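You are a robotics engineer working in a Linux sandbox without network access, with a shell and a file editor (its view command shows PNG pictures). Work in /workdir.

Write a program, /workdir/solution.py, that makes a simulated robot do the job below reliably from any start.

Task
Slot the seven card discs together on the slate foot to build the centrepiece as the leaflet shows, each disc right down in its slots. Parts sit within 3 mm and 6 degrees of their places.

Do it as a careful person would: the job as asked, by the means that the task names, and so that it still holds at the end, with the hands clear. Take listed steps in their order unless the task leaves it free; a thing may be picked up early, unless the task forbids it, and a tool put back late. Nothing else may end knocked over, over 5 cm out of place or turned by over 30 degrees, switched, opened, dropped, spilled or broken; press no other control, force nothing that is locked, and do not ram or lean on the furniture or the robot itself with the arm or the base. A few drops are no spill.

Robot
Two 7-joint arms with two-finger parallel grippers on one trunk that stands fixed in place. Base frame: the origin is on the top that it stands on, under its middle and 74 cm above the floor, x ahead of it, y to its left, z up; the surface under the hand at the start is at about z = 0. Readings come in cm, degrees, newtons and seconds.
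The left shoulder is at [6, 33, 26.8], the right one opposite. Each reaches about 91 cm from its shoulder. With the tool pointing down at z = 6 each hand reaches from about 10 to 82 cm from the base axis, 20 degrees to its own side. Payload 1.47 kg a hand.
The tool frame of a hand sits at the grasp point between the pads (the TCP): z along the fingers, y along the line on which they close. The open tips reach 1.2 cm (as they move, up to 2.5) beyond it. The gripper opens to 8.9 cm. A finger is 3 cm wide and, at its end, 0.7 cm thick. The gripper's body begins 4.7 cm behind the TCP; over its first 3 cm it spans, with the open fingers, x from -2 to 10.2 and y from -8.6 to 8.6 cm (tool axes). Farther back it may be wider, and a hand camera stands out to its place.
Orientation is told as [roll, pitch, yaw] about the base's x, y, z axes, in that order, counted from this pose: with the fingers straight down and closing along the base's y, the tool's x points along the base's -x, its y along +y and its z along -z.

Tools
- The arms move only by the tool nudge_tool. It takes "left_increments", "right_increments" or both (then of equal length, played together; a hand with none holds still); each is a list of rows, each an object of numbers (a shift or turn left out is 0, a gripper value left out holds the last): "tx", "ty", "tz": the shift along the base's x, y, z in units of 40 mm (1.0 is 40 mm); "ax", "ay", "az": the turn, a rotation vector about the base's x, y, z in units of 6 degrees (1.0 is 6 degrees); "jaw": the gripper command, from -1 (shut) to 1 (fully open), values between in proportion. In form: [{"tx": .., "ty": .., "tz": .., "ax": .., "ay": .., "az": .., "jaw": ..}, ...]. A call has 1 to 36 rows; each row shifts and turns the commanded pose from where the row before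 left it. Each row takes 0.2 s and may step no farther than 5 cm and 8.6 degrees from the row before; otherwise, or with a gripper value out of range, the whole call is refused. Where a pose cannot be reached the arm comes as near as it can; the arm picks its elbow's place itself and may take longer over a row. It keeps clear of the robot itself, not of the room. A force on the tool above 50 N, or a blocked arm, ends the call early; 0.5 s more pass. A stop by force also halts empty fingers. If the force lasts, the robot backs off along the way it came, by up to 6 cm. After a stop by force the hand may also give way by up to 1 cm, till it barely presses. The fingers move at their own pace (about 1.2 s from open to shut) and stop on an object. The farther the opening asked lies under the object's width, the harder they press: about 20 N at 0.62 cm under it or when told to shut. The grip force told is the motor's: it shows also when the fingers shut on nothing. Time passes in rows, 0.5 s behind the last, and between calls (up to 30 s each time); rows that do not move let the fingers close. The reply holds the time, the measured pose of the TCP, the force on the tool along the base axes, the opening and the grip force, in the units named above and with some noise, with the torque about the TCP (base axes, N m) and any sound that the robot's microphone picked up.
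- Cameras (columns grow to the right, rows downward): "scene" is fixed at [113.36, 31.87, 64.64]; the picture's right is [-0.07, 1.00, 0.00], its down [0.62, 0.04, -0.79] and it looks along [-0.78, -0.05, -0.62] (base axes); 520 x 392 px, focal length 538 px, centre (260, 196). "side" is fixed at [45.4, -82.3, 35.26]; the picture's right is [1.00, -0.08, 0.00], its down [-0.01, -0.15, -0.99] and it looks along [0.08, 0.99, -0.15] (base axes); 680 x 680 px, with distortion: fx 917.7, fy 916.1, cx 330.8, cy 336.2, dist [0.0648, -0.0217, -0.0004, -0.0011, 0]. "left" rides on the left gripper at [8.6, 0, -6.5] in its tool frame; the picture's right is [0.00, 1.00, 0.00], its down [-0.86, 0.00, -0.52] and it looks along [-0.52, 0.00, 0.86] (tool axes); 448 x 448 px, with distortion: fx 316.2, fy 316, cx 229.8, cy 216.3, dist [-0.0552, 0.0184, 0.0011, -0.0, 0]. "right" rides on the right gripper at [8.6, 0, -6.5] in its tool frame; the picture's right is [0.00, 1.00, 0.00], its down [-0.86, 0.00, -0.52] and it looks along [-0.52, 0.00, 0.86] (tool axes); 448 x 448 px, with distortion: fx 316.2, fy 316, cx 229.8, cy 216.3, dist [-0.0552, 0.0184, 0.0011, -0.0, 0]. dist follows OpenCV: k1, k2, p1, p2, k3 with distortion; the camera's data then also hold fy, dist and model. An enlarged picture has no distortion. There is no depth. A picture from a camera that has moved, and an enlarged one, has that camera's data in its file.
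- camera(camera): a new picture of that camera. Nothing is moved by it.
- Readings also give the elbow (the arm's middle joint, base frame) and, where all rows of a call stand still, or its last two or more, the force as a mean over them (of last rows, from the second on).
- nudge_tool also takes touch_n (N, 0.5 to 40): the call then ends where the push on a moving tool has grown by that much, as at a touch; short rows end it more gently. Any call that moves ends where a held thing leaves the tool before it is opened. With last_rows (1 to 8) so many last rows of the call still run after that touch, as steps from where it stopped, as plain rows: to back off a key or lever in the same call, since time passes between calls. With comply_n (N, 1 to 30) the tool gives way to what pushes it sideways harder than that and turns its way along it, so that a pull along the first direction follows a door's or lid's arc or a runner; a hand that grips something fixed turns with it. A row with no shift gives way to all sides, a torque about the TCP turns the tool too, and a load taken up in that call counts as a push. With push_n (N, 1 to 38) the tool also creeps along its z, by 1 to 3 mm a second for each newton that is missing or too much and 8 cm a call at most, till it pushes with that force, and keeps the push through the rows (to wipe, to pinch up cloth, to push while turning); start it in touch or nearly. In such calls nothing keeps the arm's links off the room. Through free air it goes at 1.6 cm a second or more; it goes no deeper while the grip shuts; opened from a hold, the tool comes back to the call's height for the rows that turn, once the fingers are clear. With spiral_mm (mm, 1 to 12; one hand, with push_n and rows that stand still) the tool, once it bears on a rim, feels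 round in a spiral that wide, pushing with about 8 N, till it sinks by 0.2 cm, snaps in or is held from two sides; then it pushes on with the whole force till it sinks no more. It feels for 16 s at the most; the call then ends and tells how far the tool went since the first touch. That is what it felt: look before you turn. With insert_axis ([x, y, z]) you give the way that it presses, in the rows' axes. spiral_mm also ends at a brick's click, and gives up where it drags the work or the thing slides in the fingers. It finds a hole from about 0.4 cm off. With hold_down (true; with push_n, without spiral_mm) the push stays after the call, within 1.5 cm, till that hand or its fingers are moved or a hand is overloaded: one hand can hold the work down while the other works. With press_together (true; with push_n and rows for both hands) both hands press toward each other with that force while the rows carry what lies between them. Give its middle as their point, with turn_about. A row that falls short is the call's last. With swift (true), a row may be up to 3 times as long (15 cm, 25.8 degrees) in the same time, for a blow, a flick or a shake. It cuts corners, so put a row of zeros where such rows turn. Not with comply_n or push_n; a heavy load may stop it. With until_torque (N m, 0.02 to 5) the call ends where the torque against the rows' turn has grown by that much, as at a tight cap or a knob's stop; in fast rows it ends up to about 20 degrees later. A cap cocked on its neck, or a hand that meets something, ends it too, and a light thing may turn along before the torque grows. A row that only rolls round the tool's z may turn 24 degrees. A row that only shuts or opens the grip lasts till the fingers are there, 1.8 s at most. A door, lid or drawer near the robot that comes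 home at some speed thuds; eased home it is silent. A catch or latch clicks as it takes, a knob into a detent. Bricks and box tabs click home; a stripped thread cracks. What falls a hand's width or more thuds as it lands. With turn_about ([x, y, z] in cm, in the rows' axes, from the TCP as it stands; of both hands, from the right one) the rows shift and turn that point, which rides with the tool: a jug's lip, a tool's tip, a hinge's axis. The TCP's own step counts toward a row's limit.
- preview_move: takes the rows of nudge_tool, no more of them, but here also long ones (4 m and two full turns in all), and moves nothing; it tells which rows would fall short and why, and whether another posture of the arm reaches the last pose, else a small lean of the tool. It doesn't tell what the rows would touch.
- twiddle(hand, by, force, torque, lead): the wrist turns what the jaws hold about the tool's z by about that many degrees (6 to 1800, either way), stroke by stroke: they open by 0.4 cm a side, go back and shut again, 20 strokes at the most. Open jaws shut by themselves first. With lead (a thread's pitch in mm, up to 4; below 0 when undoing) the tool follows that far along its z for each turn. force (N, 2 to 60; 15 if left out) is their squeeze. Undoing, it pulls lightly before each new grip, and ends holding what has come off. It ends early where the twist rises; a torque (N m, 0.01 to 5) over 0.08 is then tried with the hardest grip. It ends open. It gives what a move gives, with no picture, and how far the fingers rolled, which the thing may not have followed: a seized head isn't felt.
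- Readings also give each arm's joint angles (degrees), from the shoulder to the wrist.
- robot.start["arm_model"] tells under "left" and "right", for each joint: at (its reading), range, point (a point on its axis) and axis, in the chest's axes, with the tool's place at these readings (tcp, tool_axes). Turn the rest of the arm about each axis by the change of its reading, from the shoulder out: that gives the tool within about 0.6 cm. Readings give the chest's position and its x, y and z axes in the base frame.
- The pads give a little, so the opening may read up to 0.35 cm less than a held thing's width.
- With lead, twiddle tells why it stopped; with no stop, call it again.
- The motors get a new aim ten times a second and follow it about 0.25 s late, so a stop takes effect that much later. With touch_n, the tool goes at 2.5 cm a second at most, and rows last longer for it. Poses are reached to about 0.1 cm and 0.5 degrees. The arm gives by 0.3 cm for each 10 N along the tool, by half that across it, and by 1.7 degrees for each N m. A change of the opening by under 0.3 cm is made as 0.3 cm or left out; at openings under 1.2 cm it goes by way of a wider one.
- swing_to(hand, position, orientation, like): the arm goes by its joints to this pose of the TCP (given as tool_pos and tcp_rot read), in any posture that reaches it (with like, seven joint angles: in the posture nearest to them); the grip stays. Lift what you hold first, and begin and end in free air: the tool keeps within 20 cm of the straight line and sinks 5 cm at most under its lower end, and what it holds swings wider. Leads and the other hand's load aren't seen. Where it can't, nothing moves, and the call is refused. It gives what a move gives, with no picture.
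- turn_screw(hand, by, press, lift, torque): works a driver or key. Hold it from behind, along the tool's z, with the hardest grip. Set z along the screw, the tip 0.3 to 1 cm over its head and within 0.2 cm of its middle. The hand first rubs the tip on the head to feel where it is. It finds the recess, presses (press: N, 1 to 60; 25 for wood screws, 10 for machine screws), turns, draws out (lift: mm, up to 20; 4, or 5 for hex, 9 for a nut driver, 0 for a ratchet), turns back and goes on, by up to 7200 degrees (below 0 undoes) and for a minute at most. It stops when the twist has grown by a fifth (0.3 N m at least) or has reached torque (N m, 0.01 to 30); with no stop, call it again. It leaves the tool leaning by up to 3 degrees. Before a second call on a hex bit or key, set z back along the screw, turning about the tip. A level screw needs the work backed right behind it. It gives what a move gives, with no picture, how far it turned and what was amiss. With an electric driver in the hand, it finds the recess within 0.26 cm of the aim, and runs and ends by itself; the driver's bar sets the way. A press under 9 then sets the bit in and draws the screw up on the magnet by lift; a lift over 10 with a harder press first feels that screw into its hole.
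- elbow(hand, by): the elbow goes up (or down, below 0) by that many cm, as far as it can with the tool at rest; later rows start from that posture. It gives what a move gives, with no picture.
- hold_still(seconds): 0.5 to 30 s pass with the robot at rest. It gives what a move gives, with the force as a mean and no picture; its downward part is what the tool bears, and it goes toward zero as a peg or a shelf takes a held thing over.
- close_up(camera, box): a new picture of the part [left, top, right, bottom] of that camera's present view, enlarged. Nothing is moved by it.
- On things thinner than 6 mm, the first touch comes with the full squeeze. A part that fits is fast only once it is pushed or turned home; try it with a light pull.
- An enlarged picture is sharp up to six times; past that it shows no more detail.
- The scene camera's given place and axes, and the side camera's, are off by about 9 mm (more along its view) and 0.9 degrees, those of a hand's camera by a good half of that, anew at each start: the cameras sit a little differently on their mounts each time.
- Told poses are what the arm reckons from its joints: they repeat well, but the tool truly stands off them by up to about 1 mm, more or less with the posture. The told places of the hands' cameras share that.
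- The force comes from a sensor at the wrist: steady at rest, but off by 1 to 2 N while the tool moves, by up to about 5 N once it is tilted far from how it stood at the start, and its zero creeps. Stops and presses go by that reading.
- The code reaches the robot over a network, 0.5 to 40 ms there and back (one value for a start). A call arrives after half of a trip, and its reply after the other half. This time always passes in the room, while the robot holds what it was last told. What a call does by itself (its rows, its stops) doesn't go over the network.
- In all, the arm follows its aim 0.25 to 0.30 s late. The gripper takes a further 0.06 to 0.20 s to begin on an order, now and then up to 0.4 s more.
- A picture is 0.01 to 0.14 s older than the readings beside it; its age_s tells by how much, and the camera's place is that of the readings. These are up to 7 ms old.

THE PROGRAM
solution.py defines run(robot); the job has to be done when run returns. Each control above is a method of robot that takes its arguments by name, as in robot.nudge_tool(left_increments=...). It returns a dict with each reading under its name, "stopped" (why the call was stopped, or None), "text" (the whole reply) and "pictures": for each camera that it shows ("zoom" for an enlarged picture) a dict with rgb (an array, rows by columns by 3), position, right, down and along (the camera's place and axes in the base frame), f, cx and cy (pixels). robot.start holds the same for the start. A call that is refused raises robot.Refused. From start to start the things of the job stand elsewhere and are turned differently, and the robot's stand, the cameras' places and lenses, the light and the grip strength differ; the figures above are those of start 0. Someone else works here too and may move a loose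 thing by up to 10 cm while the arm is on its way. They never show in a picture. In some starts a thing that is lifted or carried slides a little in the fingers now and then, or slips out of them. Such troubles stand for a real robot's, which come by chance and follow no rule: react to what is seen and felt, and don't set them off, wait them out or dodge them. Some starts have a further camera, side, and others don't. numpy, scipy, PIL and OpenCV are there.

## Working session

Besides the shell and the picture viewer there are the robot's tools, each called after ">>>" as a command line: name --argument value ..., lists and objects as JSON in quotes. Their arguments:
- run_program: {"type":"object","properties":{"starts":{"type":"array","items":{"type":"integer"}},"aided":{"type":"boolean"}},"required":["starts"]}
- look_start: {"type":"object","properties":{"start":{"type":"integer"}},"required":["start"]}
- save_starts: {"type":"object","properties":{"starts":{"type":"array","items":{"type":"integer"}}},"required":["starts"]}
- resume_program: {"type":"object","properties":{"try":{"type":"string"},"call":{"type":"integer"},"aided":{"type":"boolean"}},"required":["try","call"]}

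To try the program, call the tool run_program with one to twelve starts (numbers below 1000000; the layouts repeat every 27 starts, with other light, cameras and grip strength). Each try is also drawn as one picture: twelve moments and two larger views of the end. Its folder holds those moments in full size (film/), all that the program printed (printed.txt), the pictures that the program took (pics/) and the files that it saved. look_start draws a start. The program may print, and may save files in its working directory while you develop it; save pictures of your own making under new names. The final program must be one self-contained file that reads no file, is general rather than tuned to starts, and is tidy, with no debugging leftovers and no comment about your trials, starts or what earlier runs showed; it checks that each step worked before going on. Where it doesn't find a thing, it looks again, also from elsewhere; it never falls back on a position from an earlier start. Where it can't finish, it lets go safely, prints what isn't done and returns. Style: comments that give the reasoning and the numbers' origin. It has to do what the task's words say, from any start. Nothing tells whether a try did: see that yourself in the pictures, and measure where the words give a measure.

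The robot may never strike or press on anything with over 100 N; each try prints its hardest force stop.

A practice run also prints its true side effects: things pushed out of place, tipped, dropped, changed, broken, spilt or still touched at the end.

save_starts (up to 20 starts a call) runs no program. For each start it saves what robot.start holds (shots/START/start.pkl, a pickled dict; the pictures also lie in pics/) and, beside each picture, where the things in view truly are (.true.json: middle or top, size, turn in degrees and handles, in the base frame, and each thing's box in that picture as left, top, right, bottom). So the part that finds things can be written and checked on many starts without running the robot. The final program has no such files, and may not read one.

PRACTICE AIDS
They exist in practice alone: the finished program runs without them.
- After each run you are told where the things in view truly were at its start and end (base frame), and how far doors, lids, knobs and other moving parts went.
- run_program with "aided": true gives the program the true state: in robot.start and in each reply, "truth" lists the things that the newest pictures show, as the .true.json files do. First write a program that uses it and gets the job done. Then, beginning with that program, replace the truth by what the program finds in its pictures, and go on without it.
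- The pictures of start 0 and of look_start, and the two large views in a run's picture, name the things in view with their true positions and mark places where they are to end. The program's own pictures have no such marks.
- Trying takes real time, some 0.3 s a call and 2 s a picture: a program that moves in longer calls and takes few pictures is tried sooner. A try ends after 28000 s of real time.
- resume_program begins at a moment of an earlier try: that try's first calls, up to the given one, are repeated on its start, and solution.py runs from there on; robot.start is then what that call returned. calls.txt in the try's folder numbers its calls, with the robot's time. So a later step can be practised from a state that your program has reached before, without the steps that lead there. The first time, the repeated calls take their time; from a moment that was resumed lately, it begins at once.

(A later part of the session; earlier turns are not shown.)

>>> run_program --starts '[3,1,7]' --aided true

```text
start 3: the program ran to its end; ended at 329 s after 236 calls; force stops 0; side effects: none; picture: runs/010_start3/film.png
truly, at the start (base frame, cm): slate foot middle [45.7, 20.3, 2.8], turned 30.0 degrees; slotted disc middle [29.8, 9.4, 4.2], turned 65.0 degrees; slotted disc middle [61.6, 34.2, 4.2], turned 27.0 degrees; slotted disc middle [24.8, 11.7, 4.2], turned 65.0 degrees; slotted disc middle [66.5, 24.4, 4.2], turned 27.0 degrees; slotted disc middle [34.8, 7.0, 4.2], turned 65.0 degrees; slotted disc middle [64.0, 29.3, 4.2], turned 27.0 degrees; slotted disc middle [19.9, 14.0, 4.2], turned 65.0 degrees; leaflet middle [34.6, 47.2, 13.3], turned 46.0 degrees; disc rack middle [27.4, 10.6, 0.8], turned 65.0 degrees; disc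 rack middle [64.1, 29.4, 0.8], turned 27.0 degrees
truly, at the end (base frame, cm): slate foot middle [45.7, 20.3, 2.8], turned 30.0 degrees; slotted disc middle [44.0, 19.2, 5.6], turned 121.0 degrees; slotted disc middle [47.4, 21.3, 5.6], turned -60.0 degrees; slotted disc middle [46.7, 18.6, 9.2], turned -149.0 degrees; slotted disc middle [44.7, 22.0, 9.2], turned 30.0 degrees; slotted disc middle [47.4, 21.3, 12.8], turned 121.0 degrees; slotted disc middle [44.0, 19.3, 12.8], turned -59.0 degrees; slotted disc middle [40.7, 15.8, 1.6], turned 150.0 degrees; leaflet middle [34.6, 47.2, 13.3], turned 46.0 degrees; disc rack middle [64.1, 29.5, 0.8], turned 27.0 degrees; disc rack middle [27.4, 10.6, 0.8], turned 65.0 degrees
.99    0.23   -0.05] support [0.88] 248 [ 0.003  0.003  0.006 -0.045  0.228 -0.248]
[83] detail [46.707 18.652  9.243] [-149.78    0.07   -0.1 ] support [0.91] 250 [-0.001  0.002  0.014 -0.102  0.072 -0.035]
mouths [ 1.986  0.012 -1.388 -2.007  0.002 -1.386] held [-0.033  0.054  2.669] [ 0.28  0.07 -0.16]
[84] slide [47.487 21.39  15.621] [120.48   0.07  -0.52] support [0.9] 115 [  0.05  140.079]
[85] locate foot [45.678 20.334  0.016] [30.29  0.    0.  ] support [0.9] 1085 
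[86] detail [44.665 22.058  9.219] [-150.     -0.01    0.06] support [0.89] 139 [ 0.005  0.    -0.006  0.056 -0.013 -0.289]
[87] detail [46.691 18.599  9.239] [-149.82    0.17   -0.09] support [0.95] 277 [ 0.001  0.009  0.014 -0.086  0.173 -0.104]
mouths [ 1.992  0.005 -1.408 -2.016  0.007 -1.383] held [-0.033  0.024  2.669] [ 0.22  0.07 -0.18]
settle 0.03956565662402299 2.8413155015942806
insert True [ 0.015 -0.063  0.101] [-0.4, 0.4, 0.9] [-0.01, -0.06, 0.0]
[88] locate foot [45.744 20.407  0.034] [30.29  0.    0.  ] support [0.91] 1280 
[89] detail [47.487 21.392 12.85 ] [120.66  -0.31  -0.34] support [0.94] 216 [-0.028 -0.002  0.002 -0.344 -0.307  0.369]
CHECK [-0.028 -0.002  0.002] [-0.344 -0.307  0.369] 0.9444444444444444
===== gold
choose 25.3 left rack for 4 (0, 0)
[90] locate rack for 4 [27.453 10.661  0.025] [64.48  0.    0.  ] support [0.97] 302 
[91] detail [20.006 14.186  4.235] [64.39 -0.71  0.01] support [0.94] 213 [-0.027 -0.011  0.011  0.014 -0.708 -0.097]
descend 0.038 [ 53. -41.   1. 171.  -0.  50. -62.]
[92] both [19.993 14.211  4.197] [64.36 -0.7  -0.07] support [0.93, 0.84] 406 [ 0.017  0.022 -0.039 -0.089  0.012 -0.025]
descend 0.088 [ 53. -30.   1. 174.  -0.  36. -62.]
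   swing off 232 [ 17. -12.   1. 117.   0.  75.  48.] [  7.  -2.  -1.   3.  -0.  -1. -18.]
TROUBLE the left arm was stopped on its way: stopped (left hand): the held thing left the tool; the commanded pose is now the measured one 325.7
TROUBLE the disc has slipped out of the fingers 328.8
Traceback (most recent call last):
  File "solution.py", line 1447, in run
    _run(rec)
    ~~~~^^^^^
  File "solution.py", line 1405, in run
    Job(robot).build()
    ~~~~~~~~~~~~~~~~^^
  File "solution.py", line 1382, in build
    self.place(seat)
    ~~~~~~~~~~^^^^^^
  File "solution.py", line 1339, in place
    goal = self.aim(seat, 1.0)
  File "solution.py", line 1315, in aim
    raise Trouble("the disc has slipped out of the fingers")
<run_path>.Trouble: the disc has slipped out of the fingers

calls 236

start 1: the program ran to its end; ended at 539 s after 404 calls; force stops 0; side effects: cp green1 is still touched; picture: runs/010_start1/film.png
truly, at the start (base frame, cm): slate foot middle [20.8, -27.2, 2.8], turned -69.0 degrees; slotted disc middle [1.1, -18.0, 4.2], turned -50.0 degrees; slotted disc middle [35.8, -31.1, 4.2], turned -26.0 degrees; slotted disc middle [5.3, -14.5, 4.2], turned -50.0 degrees; slotted disc middle [31.0, -41.0, 4.2], turned -26.0 degrees; slotted disc middle [-3.1, -21.6, 4.2], turned -50.0 degrees; slotted disc middle [33.4, -36.1, 4.2], turned -26.0 degrees; slotted disc middle [9.5, -10.9, 4.2], turned -50.0 degrees; leaflet middle [43.9, -9.0, 13.3], turned -34.0 degrees; disc rack middle [33.5, -36.1, 0.8], turned -26.0 degrees; window handle middle [34.3, -90.0, 28.7], turned to 0.0 degrees (shut 0.0, open 90.0)
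truly, at the end (base frame, cm): slate foot middle [20.9, -27.2, 2.8], turned -69.0 degrees; slotted disc middle [20.1, -25.4, 5.6], turned -159.0 degrees; slotted disc middle [19.0, -27.9, 9.2], turned -69.0 degrees; slotted disc middle [21.6, -29.1, 5.6], turned 21.0 degrees; slotted disc middle [22.7, -26.5, 9.2], turned 111.0 degrees; slotted disc middle [21.7, -29.1, 24.3], turned -159.0 degrees; slotted disc middle [33.4, -36.0, 4.2], turned -26.0 degrees; slotted disc middle [9.5, -10.9, 4.2], turned -50.0 degrees; disc rack middle [33.5, -36.1, 0.8], turned -26.0 degrees; disc rack middle [3.3, -16.3, 0.8], turned -50.0 degrees; leaflet middle [43.9, -9.0, 13.3], turned -34.0 degrees
truly, parts that move: window handle turns from 0 (shut) to 90 (open) degrees: 0 at the start, 0 to 0 on the way, 0 at the end
.027 -1.368 -2.139  0.015 -1.338] held [0.011 0.09  2.867] [ 0.8   0.1  -0.48]
settle 0.044231739550871604 2.188164744649697
insert True [ 0.02  -0.093  2.068] [-0.3, -0.2, 1.3] [0.03, -0.07, 0.01]
[170] slide [ 21.657 -28.966  14.523] [-159.03   -0.2    -0.27] support [0.79] 126 [ 0.3   88.185]
[171] locate foot [ 20.772 -27.125  -0.093] [110.57   0.     0.  ] support [0.66] 872 
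[172] detail [ 18.942 -27.829   9.176] [111.02  -0.13   0.66] support [0.92] 177 [-0.016 -0.039  0.06   0.656 -0.13   0.449]
[173] detail [ 22.71  -26.391   9.211] [-69.21   0.07  -1.06] support [0.96] 285 [-0.006  0.072  0.094 -1.058  0.07   0.219]
mouths [ 1.92   0.021 -1.347 -2.12  -0.004 -1.311] held [0.012 0.107 3.167] [ 0.73  0.1  -0.33]
settle 0.07226469614771956 2.3018980806516716
insert True [ 0.023 -0.124  1.371] [-0.7, -0.2, 1.3] [0.02, -0.08, 0.0]
[174] slide [ 21.533 -29.031  13.972] [-159.44    0.      0.24] support [0.83] 127 [  0.15  122.379]
[175] locate foot [ 20.812 -27.174  -0.049] [110.77   0.     0.  ] support [0.75] 890 
[176] detail [ 18.972 -27.881   9.188] [110.89  -0.07  -0.06] support [0.91] 169 [-0.008 -0.029  0.028 -0.061 -0.074  0.122]
[177] detail [ 22.756 -26.428   9.19 ] [-69.31   0.02  -1.52] support [0.97] 283 [-0.008  0.083  0.029 -1.518  0.022 -0.073]
mouths [ 1.969  0.011 -1.377 -2.139 -0.007 -1.374] held [0.012 0.093 3.167] [ 0.64  0.1  -0.33]
settle 0.05703914551699583 1.857598849636176
insert True [ 0.035 -0.088  1.748] [-0.7, 0.0, 1.5] [0.0, -0.12, 0.0]
[178] slide [ 21.629 -29.104  14.263] [-158.86   -0.     -0.14] support [0.81] 129 [  0.25  118.025]
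[179] locate foot [ 20.866 -27.208   0.009] [111.03   0.     0.  ] support [0.88] 882 
[180] detail [ 19.015 -27.936   9.231] [110.93  -0.49   0.12] support [0.9] 178 [-0.015 -0.012  0.013  0.121 -0.491 -0.102]
[181] detail [ 22.743 -26.493   9.224] [-69.08   0.39   0.23] support [0.95] 281 [ 0.006  0.009  0.006  0.226  0.39  -0.111]
mouths [ 1.987  0.034 -1.406 -1.997  0.021 -1.409] held [0.012 0.079 3.418] [ 0.56  0.1  -0.26]
settle 0.06725129961939658 1.9401369241755972
insert True [-0.018 -0.004  0.99 ] [-0.8, -0.3, 2.0] [0.04, -0.08, 0.0]
TROUBLE the disc does not go down in its slots 537.7
Traceback (most recent call last):
  File "solution.py", line 1447, in run
    _run(rec)
    ~~~~^^^^^
  File "solution.py", line 1405, in run
    Job(robot).build()
    ~~~~~~~~~~~~~~~~^^
  File "solution.py", line 1400, in build
    raise Trouble("gave up")
<run_path>.Trouble: gave up

calls 404

start 7: the program ran to its end; ended at 134 s after 95 calls; force stops 0; side effects: none; picture: runs/010_start7/film.png
truly, at the start (base frame, cm): slate foot middle [13.9, 1.9, 2.8], turned -74.0 degrees; slotted disc middle [23.1, 15.4, 4.2], turned -86.0 degrees; slotted disc middle [20.6, -16.3, 4.2], turned -84.0 degrees; slotted disc middle [28.6, 15.8, 4.2], turned -86.0 degrees; slotted disc middle [9.7, -17.5, 4.2], turned -84.0 degrees; slotted disc middle [17.7, 15.0, 4.2], turned -86.0 degrees; slotted disc middle [15.1, -16.9, 4.2], turned -84.0 degrees; slotted disc middle [34.1, 16.2, 4.2], turned -86.0 degrees; leaflet middle [51.7, 4.6, 13.3], turned -90.0 degrees; disc rack middle [25.9, 15.5, 0.8], turned -86.0 degrees; disc rack middle [15.2, -17.0, 0.8], turned -84.0 degrees
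truly, at the end (base frame, cm): slate foot middle [13.9, 1.9, 2.8], turned -74.0 degrees; slotted disc middle [23.1, 15.2, 4.2], turned -86.0 degrees; slotted disc middle [13.4, 3.8, 5.6], turned 16.0 degrees; slotted disc middle [28.6, 15.8, 4.2], turned -86.0 degrees; slotted disc middle [9.7, -17.5, 4.2], turned -84.0 degrees; slotted disc middle [17.7, 15.0, 4.2], turned -86.0 degrees; slotted disc middle [15.1, -16.9, 4.2], turned -84.0 degrees; slotted disc middle [34.1, 16.2, 4.2], turned -86.0 degrees; disc rack middle [15.2, -17.0, 0.8], turned -84.0 degrees; disc rack middle [25.9, 15.5, 0.8], turned -86.0 degrees; leaflet middle [51.7, 4.6, 13.3], turned -90.0 degrees
001 -1.408] held [ 0.033 -0.038  2.687] [0.06 0.01 0.03]
[15] slide [13.414  3.812  8.453] [-164.29    0.11    0.02] support [0.87] 127 [  0.   126.71]
[16] locate foot [13.942  1.868 -0.013] [105.73   0.     0.  ] support [0.98] 476 
[17] detail [15.87   2.413  1.991] [105.71  -0.06  -0.09] support [0.98] 271 [ 0.001 -0.004  0.004 -0.087 -0.064 -0.023]
[18] detail [12.014  1.324  1.981] [105.77  -0.02  -0.03] support [0.98] 205 [-0.     0.003 -0.006 -0.028 -0.024  0.037]
mouths [-2.002  0.001 -1.396  2.006  0.001 -1.408] held [ 0.033 -0.029  2.687] [0.09 0.01 0.08]
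settle 0.029926798483377582 2.8615083710777665
insert True [-0.01  -0.06  -0.008] [-0.2, -0.1, 0.9] [-0.04, -0.02, 0.0]
[19] locate foot [13.958  1.866 -0.015] [105.84   0.     0.  ] support [0.96] 668 
[20] detail [13.436  3.771  5.619] [-164.24    0.17    0.11] support [0.95] 264 [-0.018  0.025  0.03   0.109  0.17  -0.079]
CHECK [-0.018  0.025  0.03 ] [ 0.109  0.17  -0.079] 0.9507575757575758
===== pink
choose 32.8 left rack for 4 (0, 0)
[21] locate rack for 4 [26.189 15.259  0.821] [94.25  0.    0.  ] support [0.44] 814 
[22] detail [23.437 15.104  4.962] [93.61  0.31 -0.4 ] support [0.52] 216 [ 0.05   0.005 -0.059 -0.396  0.317 -0.649]
TROUBLE the rack for 4 is not where it was 105.0
find rack for 4 0 0.51 0.19 [25.689 18.259] 94.25442578668991
   seen 0.67 [25.189 15.759] 94.25442578668991
[23] locate rack for 4 [25.953 15.582 -0.03 ] [94.29  0.    0.  ] support [0.79] 1297 
choose 32.9 left rack for 4 (0, 0)
[24] locate rack for 4 [25.92  15.595  0.005] [94.34  0.    0.  ] support [0.71] 806 
[25] detail [23.179 15.388  4.201] [94.28  1.89 -0.08] support [0.97] 223 [ 0.001 -0.001 -0.004 -0.082  1.893 -0.058]
descend 0.118 [ 44. -40.   1. 171.   2.  47. -43.]
[26] both [23.156 15.401  4.172] [94.26  1.9  -0.07] support [0.96, 0.85] 466 [ 0.016  0.022 -0.029  0.017  0.005 -0.021]
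descend 0.067 [ 44. -29.   1. 174.   3.  33. -43.]
TROUBLE the disc has slipped out of the fingers 133.1
Traceback (most recent call last):
  File "solution.py", line 1447, in run
    _run(rec)
    ~~~~^^^^^
  File "solution.py", line 1405, in run
    Job(robot).build()
    ~~~~~~~~~~~~~~~~^^
  File "solution.py", line 1382, in build
    self.place(seat)
    ~~~~~~~~~~^^^^^^
  File "solution.py", line 1339, in place
    goal = self.aim(seat, 1.0)
  File "solution.py", line 1315, in aim
    raise Trouble("the disc has slipped out of the fingers")
<run_path>.Trouble: the disc has slipped out of the fingers

calls 95
```

```bash
cd /workdir; ls; wc -l src/*.py; cat src/a_head.py src/b_shapes.py src/c_arm.py
```

```text
dev
pics
runs
shots
solution.py
src
start0
view
   81 src/a_head.py
  189 src/b_shapes.py
  104 src/c_arm.py
  171 src/d_fit.py
  112 src/e_plan.py
  186 src/f_body.py
  149 src/g_find.py
  413 src/h_job.py
 1405 total
"""Build the slotted-disc centrepiece on its slate foot.

Lengths are in cm, angles in degrees, poses are 4x4 matrices in the robot's base frame.
"""
import heapq
import itertools
import math

import cv2
import numpy as np
from scipy import ndimage
from scipy.optimize import least_squares, linear_sum_assignment
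from scipy.spatial import ConvexHull
from scipy.spatial.distance import cdist
from scipy.spatial.transform import Rotation

HANDS = ("left", "right")
RANDOM = np.random.default_rng(0)


class Trouble(Exception):
    """A step that did not work out."""


class NoWay(Trouble):
    """An arm cannot get to where it is wanted."""


class Missing(Trouble):
    """A thing is not where it was last seen."""

    def __init__(self, thing):
        super().__init__(f"the {thing.name} is not where it was")
        self.thing = thing


# ---------------------------------------------------------------- poses

def pose(x=0.0, y=0.0, z=0.0, yaw=0.0, spin=0.0, lean=0.0):
    """A shift, then turns about z (yaw), the new x (lean) and the new y (spin)."""
    T = np.eye(4)
    T[:3, :3] = Rotation.from_euler("ZXY", [yaw, lean, spin], degrees=True).as_matrix()
    T[:3, 3] = x, y, z
    return T


def angles(T):
    """The yaw, spin and lean of a pose."""
    yaw, lean, spin = Rotation.from_matrix(T[:3, :3]).as_euler("ZXY", degrees=True)
    return yaw, spin, lean


def twist(v):
    """The pose for a shift v[:3] and a rotation vector v[3:]."""
    T = np.eye(4)
    T[:3, :3] = cv2.Rodrigues(np.radians(np.asarray(v[3:], float)))[0]
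    T[:3, 3] = v[:3]
    return T


def rotvec(R):
    return Rotation.from_matrix(R[:3, :3]).as_rotvec(degrees=True)


def inv(T):
    return np.linalg.inv(T)


def carry(T, points):
    return np.asarray(points, float) @ T[:3, :3].T + T[:3, 3]


def unit(v):
    return v / np.maximum(np.linalg.norm(v, axis=-1, keepdims=True), 1e-12)


def wrap(angle, period=360.0):
    return (angle + period / 2) % period - period / 2


DOWN = np.diag([-1.0, 1.0, -1.0, 1.0])      # the tool's axes at roll = pitch = yaw = 0


# ---------------------------------------------------------------- the parts' shapes

# Sizes of the kit, measured in enlarged pictures.
RADIUS, THICK = 3.5, 0.25       # a disc; the foot's two brass fins are halves of one
HALF_SPAN = 2.0                 # a slot's distance from the disc's upright middle line
SLOT_HALF, SLOT_DEPTH = 0.15, 1.07
FLARE_HALF, FLARE_DEPTH = 0.30, 0.33
FOOT_RADIUS, FOOT_TOP = 6.0, 2.0
RACK_WIDTH, RACK_TOP, RACK_PITCH, RACK_END = 7.0, 1.6, 5.5, 2.0
RACK_DISC_Z = 4.2               # height of a disc's middle while it stands in a rack


class Plate:
    """An outline in the x-z plane, anticlockwise, made thick along y."""

    def __init__(self, outline, thick, spacing=0.12):
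        self.half = thick / 2
        a = np.array(outline, float)
        step = np.roll(a, -1, 0) - a
        ahead = np.insert(unit(step), 1, 0, axis=1)
        across = np.array([0.0, 1.0, 0.0])
        outward = np.cross(across, ahead)
        edges = []              # point, direction, the two faces that meet there, whether they form a corner
        for i, (x, z) in enumerate(a):
            count = max(1, round(math.hypot(*step[i]) / spacing))
            for s, side in itertools.product((np.arange(count) + 0.5) / count, (-1, 1)):
                point = x + s * step[i, 0], side * self.half, z + s * step[i, 1]
                edges.append((point, ahead[i], side * across, outward[i], True))
            count = max(2, round(thick / spacing))
            for s in (np.arange(count) + 1.0) / (count + 1) - 0.5:
                edges.append(((x, s * thick, z), across, outward[i - 1], outward[i], outward[i - 1] @ outward[i] < 0.9))
        self.points, self.directions, self.face_a, self.face_b, self.sharp = (np.array(e) for e in zip(*edges))
        self.low, self.high = np.insert(a.min(0), 1, -self.half), np.insert(a.max(0), 1, self.half)
        self.cell = np.ptp(a, axis=0).max() / 700
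        self.solid = np.zeros((702, 702), np.uint8)
        cv2.fillPoly(self.solid, [np.rint((a - a.min(0)) / self.cell).astype(np.int32)], 1)
        self.solid = cv2.erode(self.solid, np.ones((3, 3)))

    def hides(self, eye, points):
        """Which points lie behind this plate as seen from the eye (all in the plate's frame)."""
        ray = points - eye
        ray[np.abs(ray) < 1e-9] = 1e-9
        ends = (self.low + 0.005 - eye) / ray, (self.high - 0.005 - eye) / ray
        enter = np.maximum(np.minimum(*ends).max(1), 0)
        leave = np.minimum(np.maximum(*ends).min(1), 1 - 0.03 / np.linalg.norm(ray, axis=1))
        hidden = enter < leave
        t = np.linspace(enter[hidden], leave[hidden], 9)
        at = np.rint((eye + t[..., None] * ray[hidden] - self.low) / self.cell).astype(int)
        hidden[hidden] = self.solid[at[..., 2], at[..., 0]].any(0)
        return hidden

    def showing(self, eye):
        """Which edge points lie on an outline or on a corner that faces the eye."""
        a, b = (np.sum((eye - self.points) * face, 1) > 0 for face in (self.face_a, self.face_b))
        return (a != b) | (a & self.sharp)


def rim(x):
    """Height of a disc's rim above its middle at x."""
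    return math.sqrt(RADIUS ** 2 - x * x)


def half_outline(slots):
    """The upper half of a disc, from right to left, with a flared slot at each x in slots."""
    def arc(x0, x1):
        a0, a1 = math.acos(x0 / RADIUS), math.acos(x1 / RADIUS)
        return [(RADIUS * math.cos(a), RADIUS * math.sin(a)) for a in np.linspace(a0, a1, 2 + int((a1 - a0) / 0.04))]

    points, start = [], RADIUS
    for x in sorted(slots, reverse=True):
        neck = rim(x) - FLARE_DEPTH
        walls = []
        for side in (1, -1):
            wall = [(x + side * SLOT_HALF, rim(x) - SLOT_DEPTH), (x + side * SLOT_HALF, neck)]
            # The flare widens until it meets the rim, or else goes on straight up to it.
            flare = np.linspace(wall[1], (x + side * FLARE_HALF, rim(x)), 60)
            end_x, end_z = flare[np.hypot(*flare.T) < RADIUS][-1]
            if rim(end_x) - end_z > 0.02:
                wall.append((end_x, end_z))
            walls.append(wall + [(end_x, rim(end_x))])
        points += arc(start, walls[0][-1][0])[:-1] + walls[0][::-1] + walls[1][:-1]
        start = walls[1][-1][0]
    return points + arc(start, -RADIUS)


def disc_plate(top_slots):
    lower = [(-x, -z) for x, z in half_outline((-HALF_SPAN, HALF_SPAN))]
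    return Plate(half_outline(top_slots)[:-1] + lower[:-1], THICK)


def box_plate(x0, x1, z0, z1, thick, spacing=0.3):
    return Plate([(x0, z0), (x1, z0), (x1, z1), (x0, z1)], thick, spacing)


PAIR = (-HALF_SPAN, HALF_SPAN)
DISC = {"pink": disc_plate(PAIR), "grey": disc_plate(PAIR), "green": disc_plate((0.0,)), "gold": disc_plate(())}
FIN = Plate(half_outline(PAIR), THICK)
SLATE = Plate([(FOOT_RADIUS * math.cos(a), FOOT_RADIUS * math.sin(a)) for a in np.arange(60) * math.pi / 30],
              FOOT_TOP, 0.6)

LEVELS = ("pink", "pink", "grey", "grey", "green", "green", "gold")      # the leaflet's order
LEAFLET_WIDTH, LEAFLET_TOP = 42.0, 26.5
LEAFLET_FRONT, LEAFLET_RIDGE, LEAFLET_BACK = -9.65, 3.75, 9.65          # along its y; it faces -y


def root(x):
    """How far from a disc's middle the slot at x ends."""
    return rim(x) - SLOT_DEPTH


def seats():
    """Where the discs belong, in the foot's frame: each level across the last, root on root."""
    found, z = [], FOOT_TOP
    for level in range(3):
        z += 2 * root(HALF_SPAN)
        found += [pose(z=z, yaw=90 * (level + 1)) @ pose(y=side) for side in PAIR]
    return found + [pose(z=z + root(0) + root(HALF_SPAN))]


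class Part:
    """A plate that belongs to a thing."""

    def __init__(self, plate, place, colour=None):
        self.plate, self.place, self.colour = plate, place, colour


class Thing:
    """Something that stands on the table; T is its pose, or None while that is not known."""

    def __init__(self, name, parts):
        self.name, self.parts, self.T = name, parts, None

    def laid_out(self, T=None, parts=None):
        T = self.T if T is None else T
        return [(part.plate, T @ part.place) for part in (self.parts if parts is None else parts)]

    def discs(self):
        return [part for part in self.parts if part.colour]

    def corners(self):
        return np.vstack([carry(T, np.array(list(itertools.product((-1, 1), repeat=3))) * half)
                          for T, half in self.boxes()])


class Tower(Thing):
    """The foot and the discs that are on it so far."""

    def __init__(self):
        super().__init__("foot", [Part(FIN, pose(y=side, z=FOOT_TOP)) for side in PAIR])

    def top(self):
        return self.parts[-1].place[2, 3] + RADIUS

    def boxes(self):
        return [(self.T @ pose(z=FOOT_TOP / 2), (FOOT_RADIUS, FOOT_RADIUS, FOOT_TOP / 2)),
                (self.T @ pose(z=self.top() / 2), (RADIUS, RADIUS, self.top() / 2))]


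class Rack(Thing):
    """A board with a row of grooves, along its y, for the discs."""

    def __init__(self, count):
        self.length = RACK_PITCH * (count - 1) + 2 * RACK_END
        self.grooves = [pose(y=RACK_PITCH * (i - (count - 1) / 2), z=RACK_DISC_Z) for i in range(count)]
        board = Part(box_plate(-RACK_WIDTH / 2, RACK_WIDTH / 2, 0, RACK_TOP, self.length), pose())
        super().__init__(f"rack for {count}", [board] + [Part(DISC["gold"], groove, "?") for groove in self.grooves])

    def top(self):
        return RACK_DISC_Z + RADIUS

    def boxes(self):
        return [(self.T @ pose(z=self.top() / 2), (RACK_WIDTH / 2, self.length / 2, self.top() / 2))]


class Leaflet(Thing):
    """A card folded like a tent."""

    def __init__(self):
        side = [(LEAFLET_FRONT, 0), (LEAFLET_BACK, 0), (LEAFLET_RIDGE, LEAFLET_TOP)]
        super().__init__("leaflet", [Part(Plate(side, LEAFLET_WIDTH, 1.0), pose(yaw=90))])

    def boxes(self):
        # Two panels, each taken 2 cm thicker and larger than it is, as its place is only known roughly.
        return [(self.T @ pose(y=(foot + LEAFLET_RIDGE) / 2, z=LEAFLET_TOP / 2,
                               lean=math.degrees(math.atan2(foot - LEAFLET_RIDGE, LEAFLET_TOP))),
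                 (LEAFLET_WIDTH / 2 + 1, 1, math.hypot(foot - LEAFLET_RIDGE, LEAFLET_TOP) / 2 + 1))
                for foot in (LEAFLET_FRONT, LEAFLET_BACK)]


# ---------------------------------------------------------------- the arms' geometry

def balls(a, b, radius, count):
    """Spheres (x, y, z, radius) strung from a to b."""
    return [(*p, radius) for p in np.linspace(a, b, count)]


# Points on the seven joint axes and the TCP, from the shoulder, with all joints at zero
# (robot.start["arm_model"] turned back to zero).  Joints 1, 3, 5, 7 then turn about z and
# the others about y; the left arm is the right one's mirror image.
JOINTS = np.array([[0, 0, 0], [0, 0, 0], [0, 0, 29.3], [5.25, 0, 29.3],
                   [-2.5, 0, 63.55], [-2.5, 0, 63.55], [-10.1, 0, 73.25]])
TCP_AT_ZERO = pose(-10.1, 0, 88.24, yaw=180)
# Spheres that cover the column and links 1 to 6 in that posture, sized from side views.
LINK_BALLS = [balls((0, 0, -24), (0, 0, -11), 5.0, 4),
              balls((0, 0, -6), (0, 0, 0), 5.2, 2),
              balls((0, 6, 0), (0, 6, 7), 5.2, 2) + balls((0, 4, 13), (0, 0, 19), 4.8, 2),
              balls((0, 0, 23), (5.25, 0, 29.3), 5.0, 2),
              balls((5.25, -6, 29.3), (1, -5.5, 37), 4.8, 3) + balls((-2.5, -2, 44), (-2.5, 0, 50), 4.5, 2),
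              balls((-2.5, 0, 54), (-2.5, 5, 63.5), 4.3, 3),
              balls((-2.5, 0, 63.5), (-10.1, 0, 63.5), 4.5, 2) + [(-10.1, 0, 69, 4.3)]]
# The same in the tool's frame: gripper body, camera and its stalk, the box opposite, knuckles
# and, last, the nearly shut fingers with a disc in them.
HAND_BALLS = (balls((0, -2, -9), (0, 2, -9), 3.8, 2) + [(0, 0, -14, 4.5)]
              + [(9.7, 0, -7.6, 2.3), (6, 0, -10.5, 1.5), (-4.7, 0, -11, 2.5)]
              + balls((0, -3, -5), (0, 3, -5), 2.2, 2) + [(0, 0, 2.2, 4.0)])
# The trunk between the arms, in the base frame: socket, bracket and the mast leaning back.
TRUNK_BALLS = np.array([(0, 0, 3, 5), (0, 0, 8, 4.5), (5.3, 0, 11.3, 2.8), (-5, 0, 12, 4.5)]
                       + balls((-1, 0, 14), (-16, 0, 80), 2.5, 14))


def turn(axis, degrees):
    """Rotation matrices about x, y or z (axis 0, 1, 2) for an array of angles."""
    K = np.cross(np.eye(3), np.eye(3)[axis])
    a = np.radians(degrees)[..., None, None]
    return np.eye(3) + np.sin(a) * K + (1 - np.cos(a)) * (K @ K)


class Arm:
    """Forward and inverse kinematics of one arm, for many postures at once."""

    def __init__(self, model, chest):
        self.low, self.high = np.array(model["range"]).T
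        self.shoulder = np.add(chest, model["point"][0])
        self.mirror = np.sign(model["axis"][0][2])
        self.signs = np.where(np.arange(7) % 2, 1.0, self.mirror)
        links = LINK_BALLS + [HAND_BALLS]
        self.link = np.array([i for i, link in enumerate(links) for _ in link])
        self.local = np.array([(x, y * self.mirror, z, 1) for link in links for x, y, z, _ in link])
        self.radii = np.array([ball[3] for link in links for ball in link])

    def frames(self, q):
        """Poses of the column, links 1 to 6 and the tool: (postures, 8, 4, 4)."""
        q = np.atleast_2d(q) * self.signs
        T = np.tile(pose(*self.shoulder), (len(q), 8, 1, 1))
        for i in range(7):
            step = np.tile(np.eye(4), (len(q), 1, 1))
            step[:, :3, :3] = turn(1 if i % 2 else 2, q[:, i])
            step[:, :3, 3] = JOINTS[i] - step[:, :3, :3] @ JOINTS[i]
            T[:, i + 1] = T[:, i] @ step
        T[:, 7] = T[:, 7] @ TCP_AT_ZERO
        return T

    def tool(self, q):
        return self.frames(q)[0, 7]

    def centres(self, q):
        """Where the covering spheres are: (postures, spheres, 3)."""
        return np.einsum("nsij,sj->nsi", self.frames(q)[:, self.link, :3], self.local)

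    def postures(self, T):
        """All postures that put the tool at T, with joint 7 as the free parameter."""
        q7 = np.arange(-170.0, 170.0, 0.5)
        R6 = (T @ inv(TCP_AT_ZERO))[:3, :3] @ turn(2, -q7)
        wrist = T[:3, 3] - self.shoulder - R6 @ (TCP_AT_ZERO[:3, 3] - JOINTS[4])
        upper, fore = JOINTS[3], JOINTS[4] - JOINTS[3]
        with np.errstate(invalid="ignore"):
            # The wrist's distance from the shoulder fixes the elbow's bend.
            cos = (np.sum(wrist ** 2, 1) - upper @ upper - fore @ fore) / (2 * math.hypot(*upper) * math.hypot(*fore))
            q4 = np.degrees(np.arccos(cos) + math.atan2(upper[0], upper[2]) - math.atan2(fore[0], fore[2]))
            # The line from shoulder to wrist, seen from link 4 and from link 6, gives joints 5 and 6.
            v = turn(1, -q4) @ upper + fore
            w = np.einsum("nji,nj->ni", R6, wrist)
            bend = np.degrees(np.arcsin(-w[:, 1] / v[:, 0]))
        found = []
        for q5 in (bend, wrap(180 - bend)):
            q6 = wrap(np.degrees(np.arctan2(np.cos(np.radians(q5)) * v[:, 0], v[:, 2]) - np.arctan2(w[:, 0], w[:, 2])))
            R3 = R6 @ turn(1, -q6) @ turn(2, -q5) @ turn(1, -q4)
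            for s in (1, -1):
                q1 = np.degrees(np.arctan2(s * R3[:, 1, 2], s * R3[:, 0, 2]))
                q2 = s * np.degrees(np.arccos(np.clip(R3[:, 2, 2], -1, 1)))
                q3 = np.degrees(np.arctan2(s * R3[:, 2, 1], -s * R3[:, 2, 0]))
                found.append(np.c_[q1, q2, q3, q4, q5, q6, q7] * self.signs)
        q = np.vstack(found)
        return q[np.all((q > self.low + 3) & (q < self.high - 3), axis=1)]

    def strain(self, q):
        """How awkward postures are: twisted out of the upright plane, stretched, or near a joint's stop."""
        twisted = np.abs(q[:, 2]) / 15 + np.abs(wrap(q[:, 4], 180)) / 15 + 3 * (np.abs(q[:, 4]) > 90)
        stretched = np.maximum(50 - q[:, 3], 0) ** 2 / 150
        cramped = np.sum(np.maximum(30 - np.minimum(q - self.low, self.high - q), 0) ** 2, 1) / 150
        return twisted + stretched + cramped + np.maximum(np.abs(q[:, 6]) - 90, 0) ** 2 / 1000
```

```bash
cd /workdir; cat src/d_fit.py src/e_plan.py
```

```text
# ---------------------------------------------------------------- fitting shapes to pictures

class View:
    """A picture, freed of lens distortion, with its camera (x right, y down, z along the view)."""

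    def __init__(self, picture):
        self.f, self.centre = picture["f"], np.array([picture["cx"], picture["cy"]])
        self.rgb = np.ascontiguousarray(picture["rgb"], np.uint8)
        if "dist" in picture:
            lens = [np.array([[self.f, 0, self.centre[0] - 0.5], [0, fy, self.centre[1] - 0.5], [0, 0, 1]])
                    for fy in (picture["fy"], self.f)]
            self.rgb = cv2.undistort(self.rgb, lens[0], np.array(picture["dist"], float), None, lens[1])
        self.size = np.array(self.rgb.shape[1::-1])
        self.camera = np.eye(4)
        self.camera[:3, :3] = Rotation.from_matrix(np.c_[picture["right"], picture["down"], picture["along"]]).as_matrix()
        self.camera[:3, 3] = picture["position"]
        self.in_front = []          # (plate, pose) of things that only hide others, like the fingers
        # The square root evens out edges in shadow and in light.
        self.smooth = cv2.GaussianBlur(16 * np.sqrt(self.rgb.astype(np.float32) + 12), (0, 0), 0.9)
        self.slopes = [cv2.Sobel(self.smooth, cv2.CV_32F, dx, 1 - dx, scale=1 / 8) for dx in (1, 0)]
        self.steepness = np.sqrt(np.sum(self.slopes[0] ** 2 + self.slopes[1] ** 2, 2)) + 1e-6
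        self.grain = max(0.4, float(np.median(self.steepness)))     # most pixels lie on no edge

    def project(self, points):
        q = carry(inv(self.camera), points)
        return self.centre - 0.5 + self.f * q[..., :2] / np.maximum(q[..., 2:], 1e-3)

    def inside(self, pixels, margin=3):
        return np.all((pixels >= margin) & (pixels < self.size - 1 - margin), axis=-1)

    def pixels_per_cm(self, point):
        return self.f / np.linalg.norm(point - self.camera[:3, 3])

    def edges(self, plate, T, others=()):
        """Points of a plate's edges that show here (plate's frame), and their normals in the picture."""
        eye = self.camera[:3, 3]
        index = np.flatnonzero(plate.showing(carry(inv(T), eye)))
        index = index[self.inside(self.project(carry(T, plate.points[index])))]
        for other, where in [(plate, T), *others, *self.in_front]:
            index = index[~other.hides(carry(inv(where), eye), carry(inv(where) @ T, plate.points[index]))]
        points = plate.points[index]
        along = self.project(carry(T, points + 0.01 * plate.directions[index])) - self.project(carry(T, points))
        # An edge that points at the camera shrinks to nothing and has no normal.
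        long_enough = np.linalg.norm(along, axis=1) > 0.002 * self.pixels_per_cm(T[:3, 3])
        return points[long_enough], unit(along[long_enough])[:, ::-1] * [1, -1]

    def certainty(self, steepness):
        """0 for a change of colour that grain could make, rising to 1 for a clear edge."""
        return np.clip((steepness - 1.6 * self.grain) / (2 + 2 * self.grain), 0, 1)

    def nearest_edge(self, pixels, normals, reach):
        """Distance along each normal to the likeliest edge, and that edge's certainty."""
        if not len(pixels):
            return np.zeros(0), np.zeros(0)
        grid = (pixels[:, None, None] + np.arange(-reach - 2, reach + 3)[:, None, None] * normals[:, None, None]
                + np.arange(-1, 2)[:, None] * (normals[:, ::-1] * [1, -1])[:, None, None]).astype(np.float32)
        colours = cv2.remap(self.smooth, grid.reshape(len(pixels), -1, 2), None, cv2.INTER_LINEAR,
                            borderMode=cv2.BORDER_REPLICATE).reshape(*grid.shape[:3], 3).mean(2)
        g = np.linalg.norm(colours[:, 2:] - colours[:, :-2], axis=2) / 2
        before, here, after = g[:, :-2], g[:, 1:-1], g[:, 2:]
        offsets = np.arange(-reach, reach + 1) + 0.5 * (before - after) / np.minimum(before - 2 * here + after, -1e-6)
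        weight = np.where((here >= before) & (here > after), self.certainty(here), 0)
        best = np.argmax(weight * np.exp(-1.5 * np.minimum(np.abs(offsets) / reach, 3) ** 2), axis=1)
        rows = np.arange(len(pixels))
        return np.where(weight[rows, best] > 0, offsets[rows, best], 0), weight[rows, best]

    def edge_maps(self, tolerance):
        """For eight directions, how much of such an edge lies within so many pixels."""
        size = 2 * int(tolerance / 2) + 1
        maps = []
        for a in np.arange(8) * math.pi / 8:
            g = np.linalg.norm(self.slopes[0] * math.cos(a) + self.slopes[1] * math.sin(a), axis=2)
            g = cv2.dilate(cv2.blur(self.certainty(g) * (g / self.steepness) ** 8, (3, 3)), np.ones((size, size)))
            maps.append(cv2.GaussianBlur(g, (0, 0), max(0.5, tolerance / 2)))
        return np.array(maps)


class Fit:
    """Lays a model on pictures.

    layout(x) gives the model as a list of (plate, pose) for parameters x that are within about
    `spread` of zero.  `others` only hide parts of it.  cameras(x), if given, moves the views too.
    """

    def __init__(self, views, layout, spread, others=(), cameras=None):
        self.views, self.layout, self.others, self.cameras = views, layout, list(others), cameras
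        self.spread = np.array(spread, float)
        self.x = np.zeros(len(spread))

    def parts(self, x):
        if self.cameras:
            for view, camera in zip(self.views, self.cameras(x)):
                view.camera = camera
        return self.layout(x)

    def linearise(self):
        """The model's edge points in all views, and how their pixels move with the parameters."""
        parts = self.parts(self.x)
        groups = [(k, i, *view.edges(plate, T, parts[:i] + parts[i + 1:] + self.others))
                  for k, view in enumerate(self.views) for i, (plate, T) in enumerate(parts)]

        def pixels(x):
            poses = [T for _, T in self.parts(x)]
            return np.vstack([self.views[k].project(carry(poses[i], points)) for k, i, points, _ in groups])

        moved = np.stack([pixels(self.x + d) for d in np.diag(self.spread / 1000)], axis=-1)
        self.pixels = pixels(self.x)
        self.slope = (moved - self.pixels[..., None]) * 1000
        self.normals = np.vstack([g[3] for g in groups])
        self.view_of, self.part_of = (np.concatenate([np.full(len(g[2]), g[j]) for g in groups]) for j in (0, 1))
        self.across = np.einsum("ni,nij->nj", self.normals, self.slope)

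    def search(self, share=1.0, beam=12):
        """Try the whole range of the parameters, coarse to fine, keeping the best few at each scale."""
        self.linearise()
        if len(self.pixels) < 10:
            return self
        some = slice(None, None, 1 + len(self.pixels) // 400)
        pixels, slope, view_of = self.pixels[some], self.slope[some] * share, self.view_of[some]
        direction = np.rint(np.arctan2(*self.normals[some].T[::-1]) * 8 / math.pi).astype(int) % 8
        # Step along the combinations of parameters that move the edges independently, each by a like number of pixels.
        _, gain, axes = np.linalg.svd(self.across * share / math.sqrt(len(self.across)), full_matrices=False)
        gain, reach = np.maximum(gain, 1e-6), np.abs(axes).sum(1)
        step = 1.5
        while np.prod(2 * np.rint(gain * reach / step) + 1) > 30000:
            step *= 2
        tries, counts = np.zeros((1, len(self.x))), np.rint(gain * reach / step)
        while step > 1:
            around = np.array(list(itertools.product(*(np.arange(-c, c + 1) for c in counts)))) * step / gain @ axes
            tries = np.unique((tries[:, None] + around).reshape(-1, len(self.x)).round(6), axis=0)
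            tries = tries[np.abs(tries).max(1) <= max(1.15, np.abs(tries).max(1).min())]
            score = np.zeros(len(tries))
            for k, view in enumerate(self.views):
                own, maps = view_of == k, view.edge_maps(1.3 * step)
                for rows in np.array_split(np.arange(len(tries)), 1 + len(tries) // 2000):
                    at = np.clip(pixels[own] + np.moveaxis(slope[own] @ tries[rows].T, -1, 0) + 0.5, 0, view.size - 1).astype(int)
                    score[rows] += maps[direction[own], at[..., 1], at[..., 0]].sum(1)
            tries = tries[np.argsort(-score)[:beam]]
            step /= 2
            counts = np.minimum(np.rint(gain * reach / step), 1)
        self.x = self.x + tries[0] * share * self.spread
        return self

    def match(self, reach):
        self.linearise()
        self.offsets, self.weights = np.zeros((2, len(self.pixels)))
        for k, view in enumerate(self.views):
            own = self.view_of == k
            self.offsets[own], self.weights[own] = view.nearest_edge(self.pixels[own], self.normals[own], reach)

    def refine(self, reaches=(5, 4, 3, 2, 2)):
        """Robust least squares on the distances to the nearest edges."""
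        for reach in reaches:
            self.match(reach)
            step = np.zeros(len(self.x))
            for _ in range(6):
                # Far misses belong to other edges and count for little.
                w = self.weights / (1 + ((self.across @ step - self.offsets) / (reach / 2.5)) ** 2) ** 2
                normal = (self.across.T * w) @ self.across + np.eye(len(step))
                step = np.linalg.solve(normal, (self.across.T * w) @ self.offsets - self.x / self.spread)
            self.x = self.x + step * self.spread
        self.match(2)
        return self

    def support(self, part=None, view=None):
        """The share of the showing edge points that lie on an edge of the picture."""
        own = (self.part_of == part if part is not None else True) & (self.view_of == view if view is not None else True)
        own = np.broadcast_to(own, self.weights.shape)
        return np.sum((self.weights > 0.1) & (np.abs(self.offsets) < 1.3) & own) / max(own.sum(), 20)


# ---------------------------------------------------------------- ways through free air

class Planner:
    """Picks postures for one arm, and ways between them, that keep clear of all that is known."""

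    def __init__(self, arm, boxes, spheres, area, floor):
        self.arm, self.spheres, self.area, self.floor = arm, spheres, area, floor
        self.boxes = [(inv(T), np.array(half)) for T, half in boxes]

    def clearance(self, q, fingers=True):
        """Each posture's least gap to the table, the things, the other arm, the trunk and itself."""
        arm = self.arm
        centres = arm.centres(q)
        own = (arm.link >= 2) & (fingers | (np.arange(len(arm.link)) < len(arm.link) - 1))
        points, radii = centres[:, own], arm.radii[own]
        gaps = [points[..., 2] - self.floor * (arm.link[own] >= 4)]
        for to_box, half in self.boxes:
            gaps.append(np.linalg.norm(np.maximum(np.abs(carry(to_box, points)) - half, 0), axis=2))
        if len(self.spheres):
            apart = cdist(points.reshape(-1, 3), self.spheres[:, :3]) - self.spheres[:, 3]
            gaps.append(apart.min(1).reshape(points.shape[:2]))
        far, near = arm.link >= 5, arm.link <= 2
        folded = np.linalg.norm(centres[:, far, None] - centres[:, None, near], axis=3) - arm.radii[near]
        return np.minimum((np.min(gaps, 0) - radii).min(1), (folded.min(2) - arm.radii[far]).min(1))

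    def overhang(self, q):
        """How far each posture sticks out of the area that is known to be free of walls."""
        outside = (self.arm.centres(q)[..., :2] @ self.area[:, :2].T + self.area[:, 2]).max(2)
        return np.maximum((outside + self.arm.radii).max(1), 0)

    def risk(self, q, fingers=True):
        # The robot stops of its own accord where these spheres come within 1 to 2 cm of its other parts.
        gap = self.clearance(q, fingers)
        tight = np.maximum(5 - gap, 0) ** 2 / 2 + 20 * np.maximum(2.2 - gap, 0)
        return np.where(gap > 0.8, tight + self.overhang(q) ** 2 / 25, np.inf)

    def posture(self, T, near=None, fingers=True):
        """The cost of the best posture for a pose of the tool, and that posture."""
        q = self.arm.postures(T)
        if not len(q):
            return np.inf, None
        cost = self.arm.strain(q)
        if near is not None:
            cost = cost + np.abs(q - near).max(1) / 8
        # The least strained ones, and a sample of the rest in case those run into something.
        order = np.argsort(cost)
        some = np.r_[order[:4], order[4::1 + len(q) // 60]]
        cost = cost[some] + self.risk(q[some], fingers)
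        return cost.min(), q[some[np.argmin(cost)]]

    def stroke(self, low, rise):
        """The cost of working straight down to a pose from `rise` above it, and the posture to begin in."""
        cost, below = self.posture(low, fingers=False)
        if cost == np.inf:
            return np.inf, None
        more, above = self.posture(pose(z=rise) @ low, near=below)
        return cost + more, above

    def swing_cost(self, a, b, margin):
        """The cost of turning all joints evenly from a to b."""
        travel = np.abs(b - a).max()
        q = np.linspace(a, b, 3 + int(travel / 3))
        tool = self.arm.frames(q)[:, 7, :3, 3]
        # swing_to itself refuses to bow out by 20 cm or to sag by 5.
        bow = np.linalg.norm(tool - np.linspace(tool[0], tool[-1], len(q)), axis=1).max()
        if bow > 15 or tool[:, 2].min() < min(tool[0, 2], tool[-1, 2]) - 3.5:
            return np.inf
        gap = self.clearance(q)
        if gap.min() < margin:
            return np.inf
        return 1 + travel / 60 + np.sum(np.maximum(5 - gap, 0) ** 2 + self.overhang(q) ** 2 / 12) / 10

    def stops(self, start, goal, shuffle):
        """Postures that a way may lead through: higher up, and more or less far out from the column."""
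        found, column = [], self.arm.shoulder[:2]
        for q, rise, pull in itertools.product((start, goal), (8, 20, 35), (0, 1)):
            T = self.arm.tool(q)
            out = T[:2, 3] - column
            found.append(self.posture(pose(*pull * (36 * unit(out) - out), rise) @ T, near=q)[1])
        found = [q for q in found if q is not None]
        ends = [start, goal] + found
        for _ in range(12 + shuffle):
            a, b = (ends[i] for i in RANDOM.integers(len(ends), size=2))
            found.append(a + (b - a) * RANDOM.uniform(0.3, 0.7) + RANDOM.normal(0, shuffle / 4, 7))
        return [q for q in found if np.all((q > self.arm.low + 3) & (q < self.arm.high - 3))]

    def way(self, start, goal, refused=()):
        """The postures to swing through, by a cheapest-first search that tests swings only when it must."""
        margin = min(2.0, self.clearance(np.array([start, goal])).min() - 0.3)
        for shuffle in (0, 40, 100):
            nodes = [start, goal] + self.stops(start, goal, shuffle)
            queue, reached = [(0.0, 0.0, True, [0])], set()
            while queue:
                _, cost, tested, path = heapq.heappop(queue)
                here = nodes[path[-1]]
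                if path[-1] in reached or (len(path) == 2 and any(np.allclose(here, q, atol=2) for q in refused)):
                    continue
                still = 0 if path[-1] == 1 else 1 + np.abs(goal - here).max() / 60
                if not tested:
                    cost += self.swing_cost(nodes[path[-2]], here, margin)
                    if cost < np.inf:
                        heapq.heappush(queue, (cost + still, cost, True, path))
                elif path[-1] == 1:
                    return [nodes[i] for i in path[1:]]
                else:
                    reached.add(path[-1])
                    for i in set(range(len(nodes))) - reached:
                        least = (2 - (i == 1)) + (np.abs(nodes[i] - here).max() + np.abs(goal - nodes[i]).max()) / 60
                        heapq.heappush(queue, (cost + least, cost, False, path + [i]))
        raise NoWay("no clear way for the arm")
```

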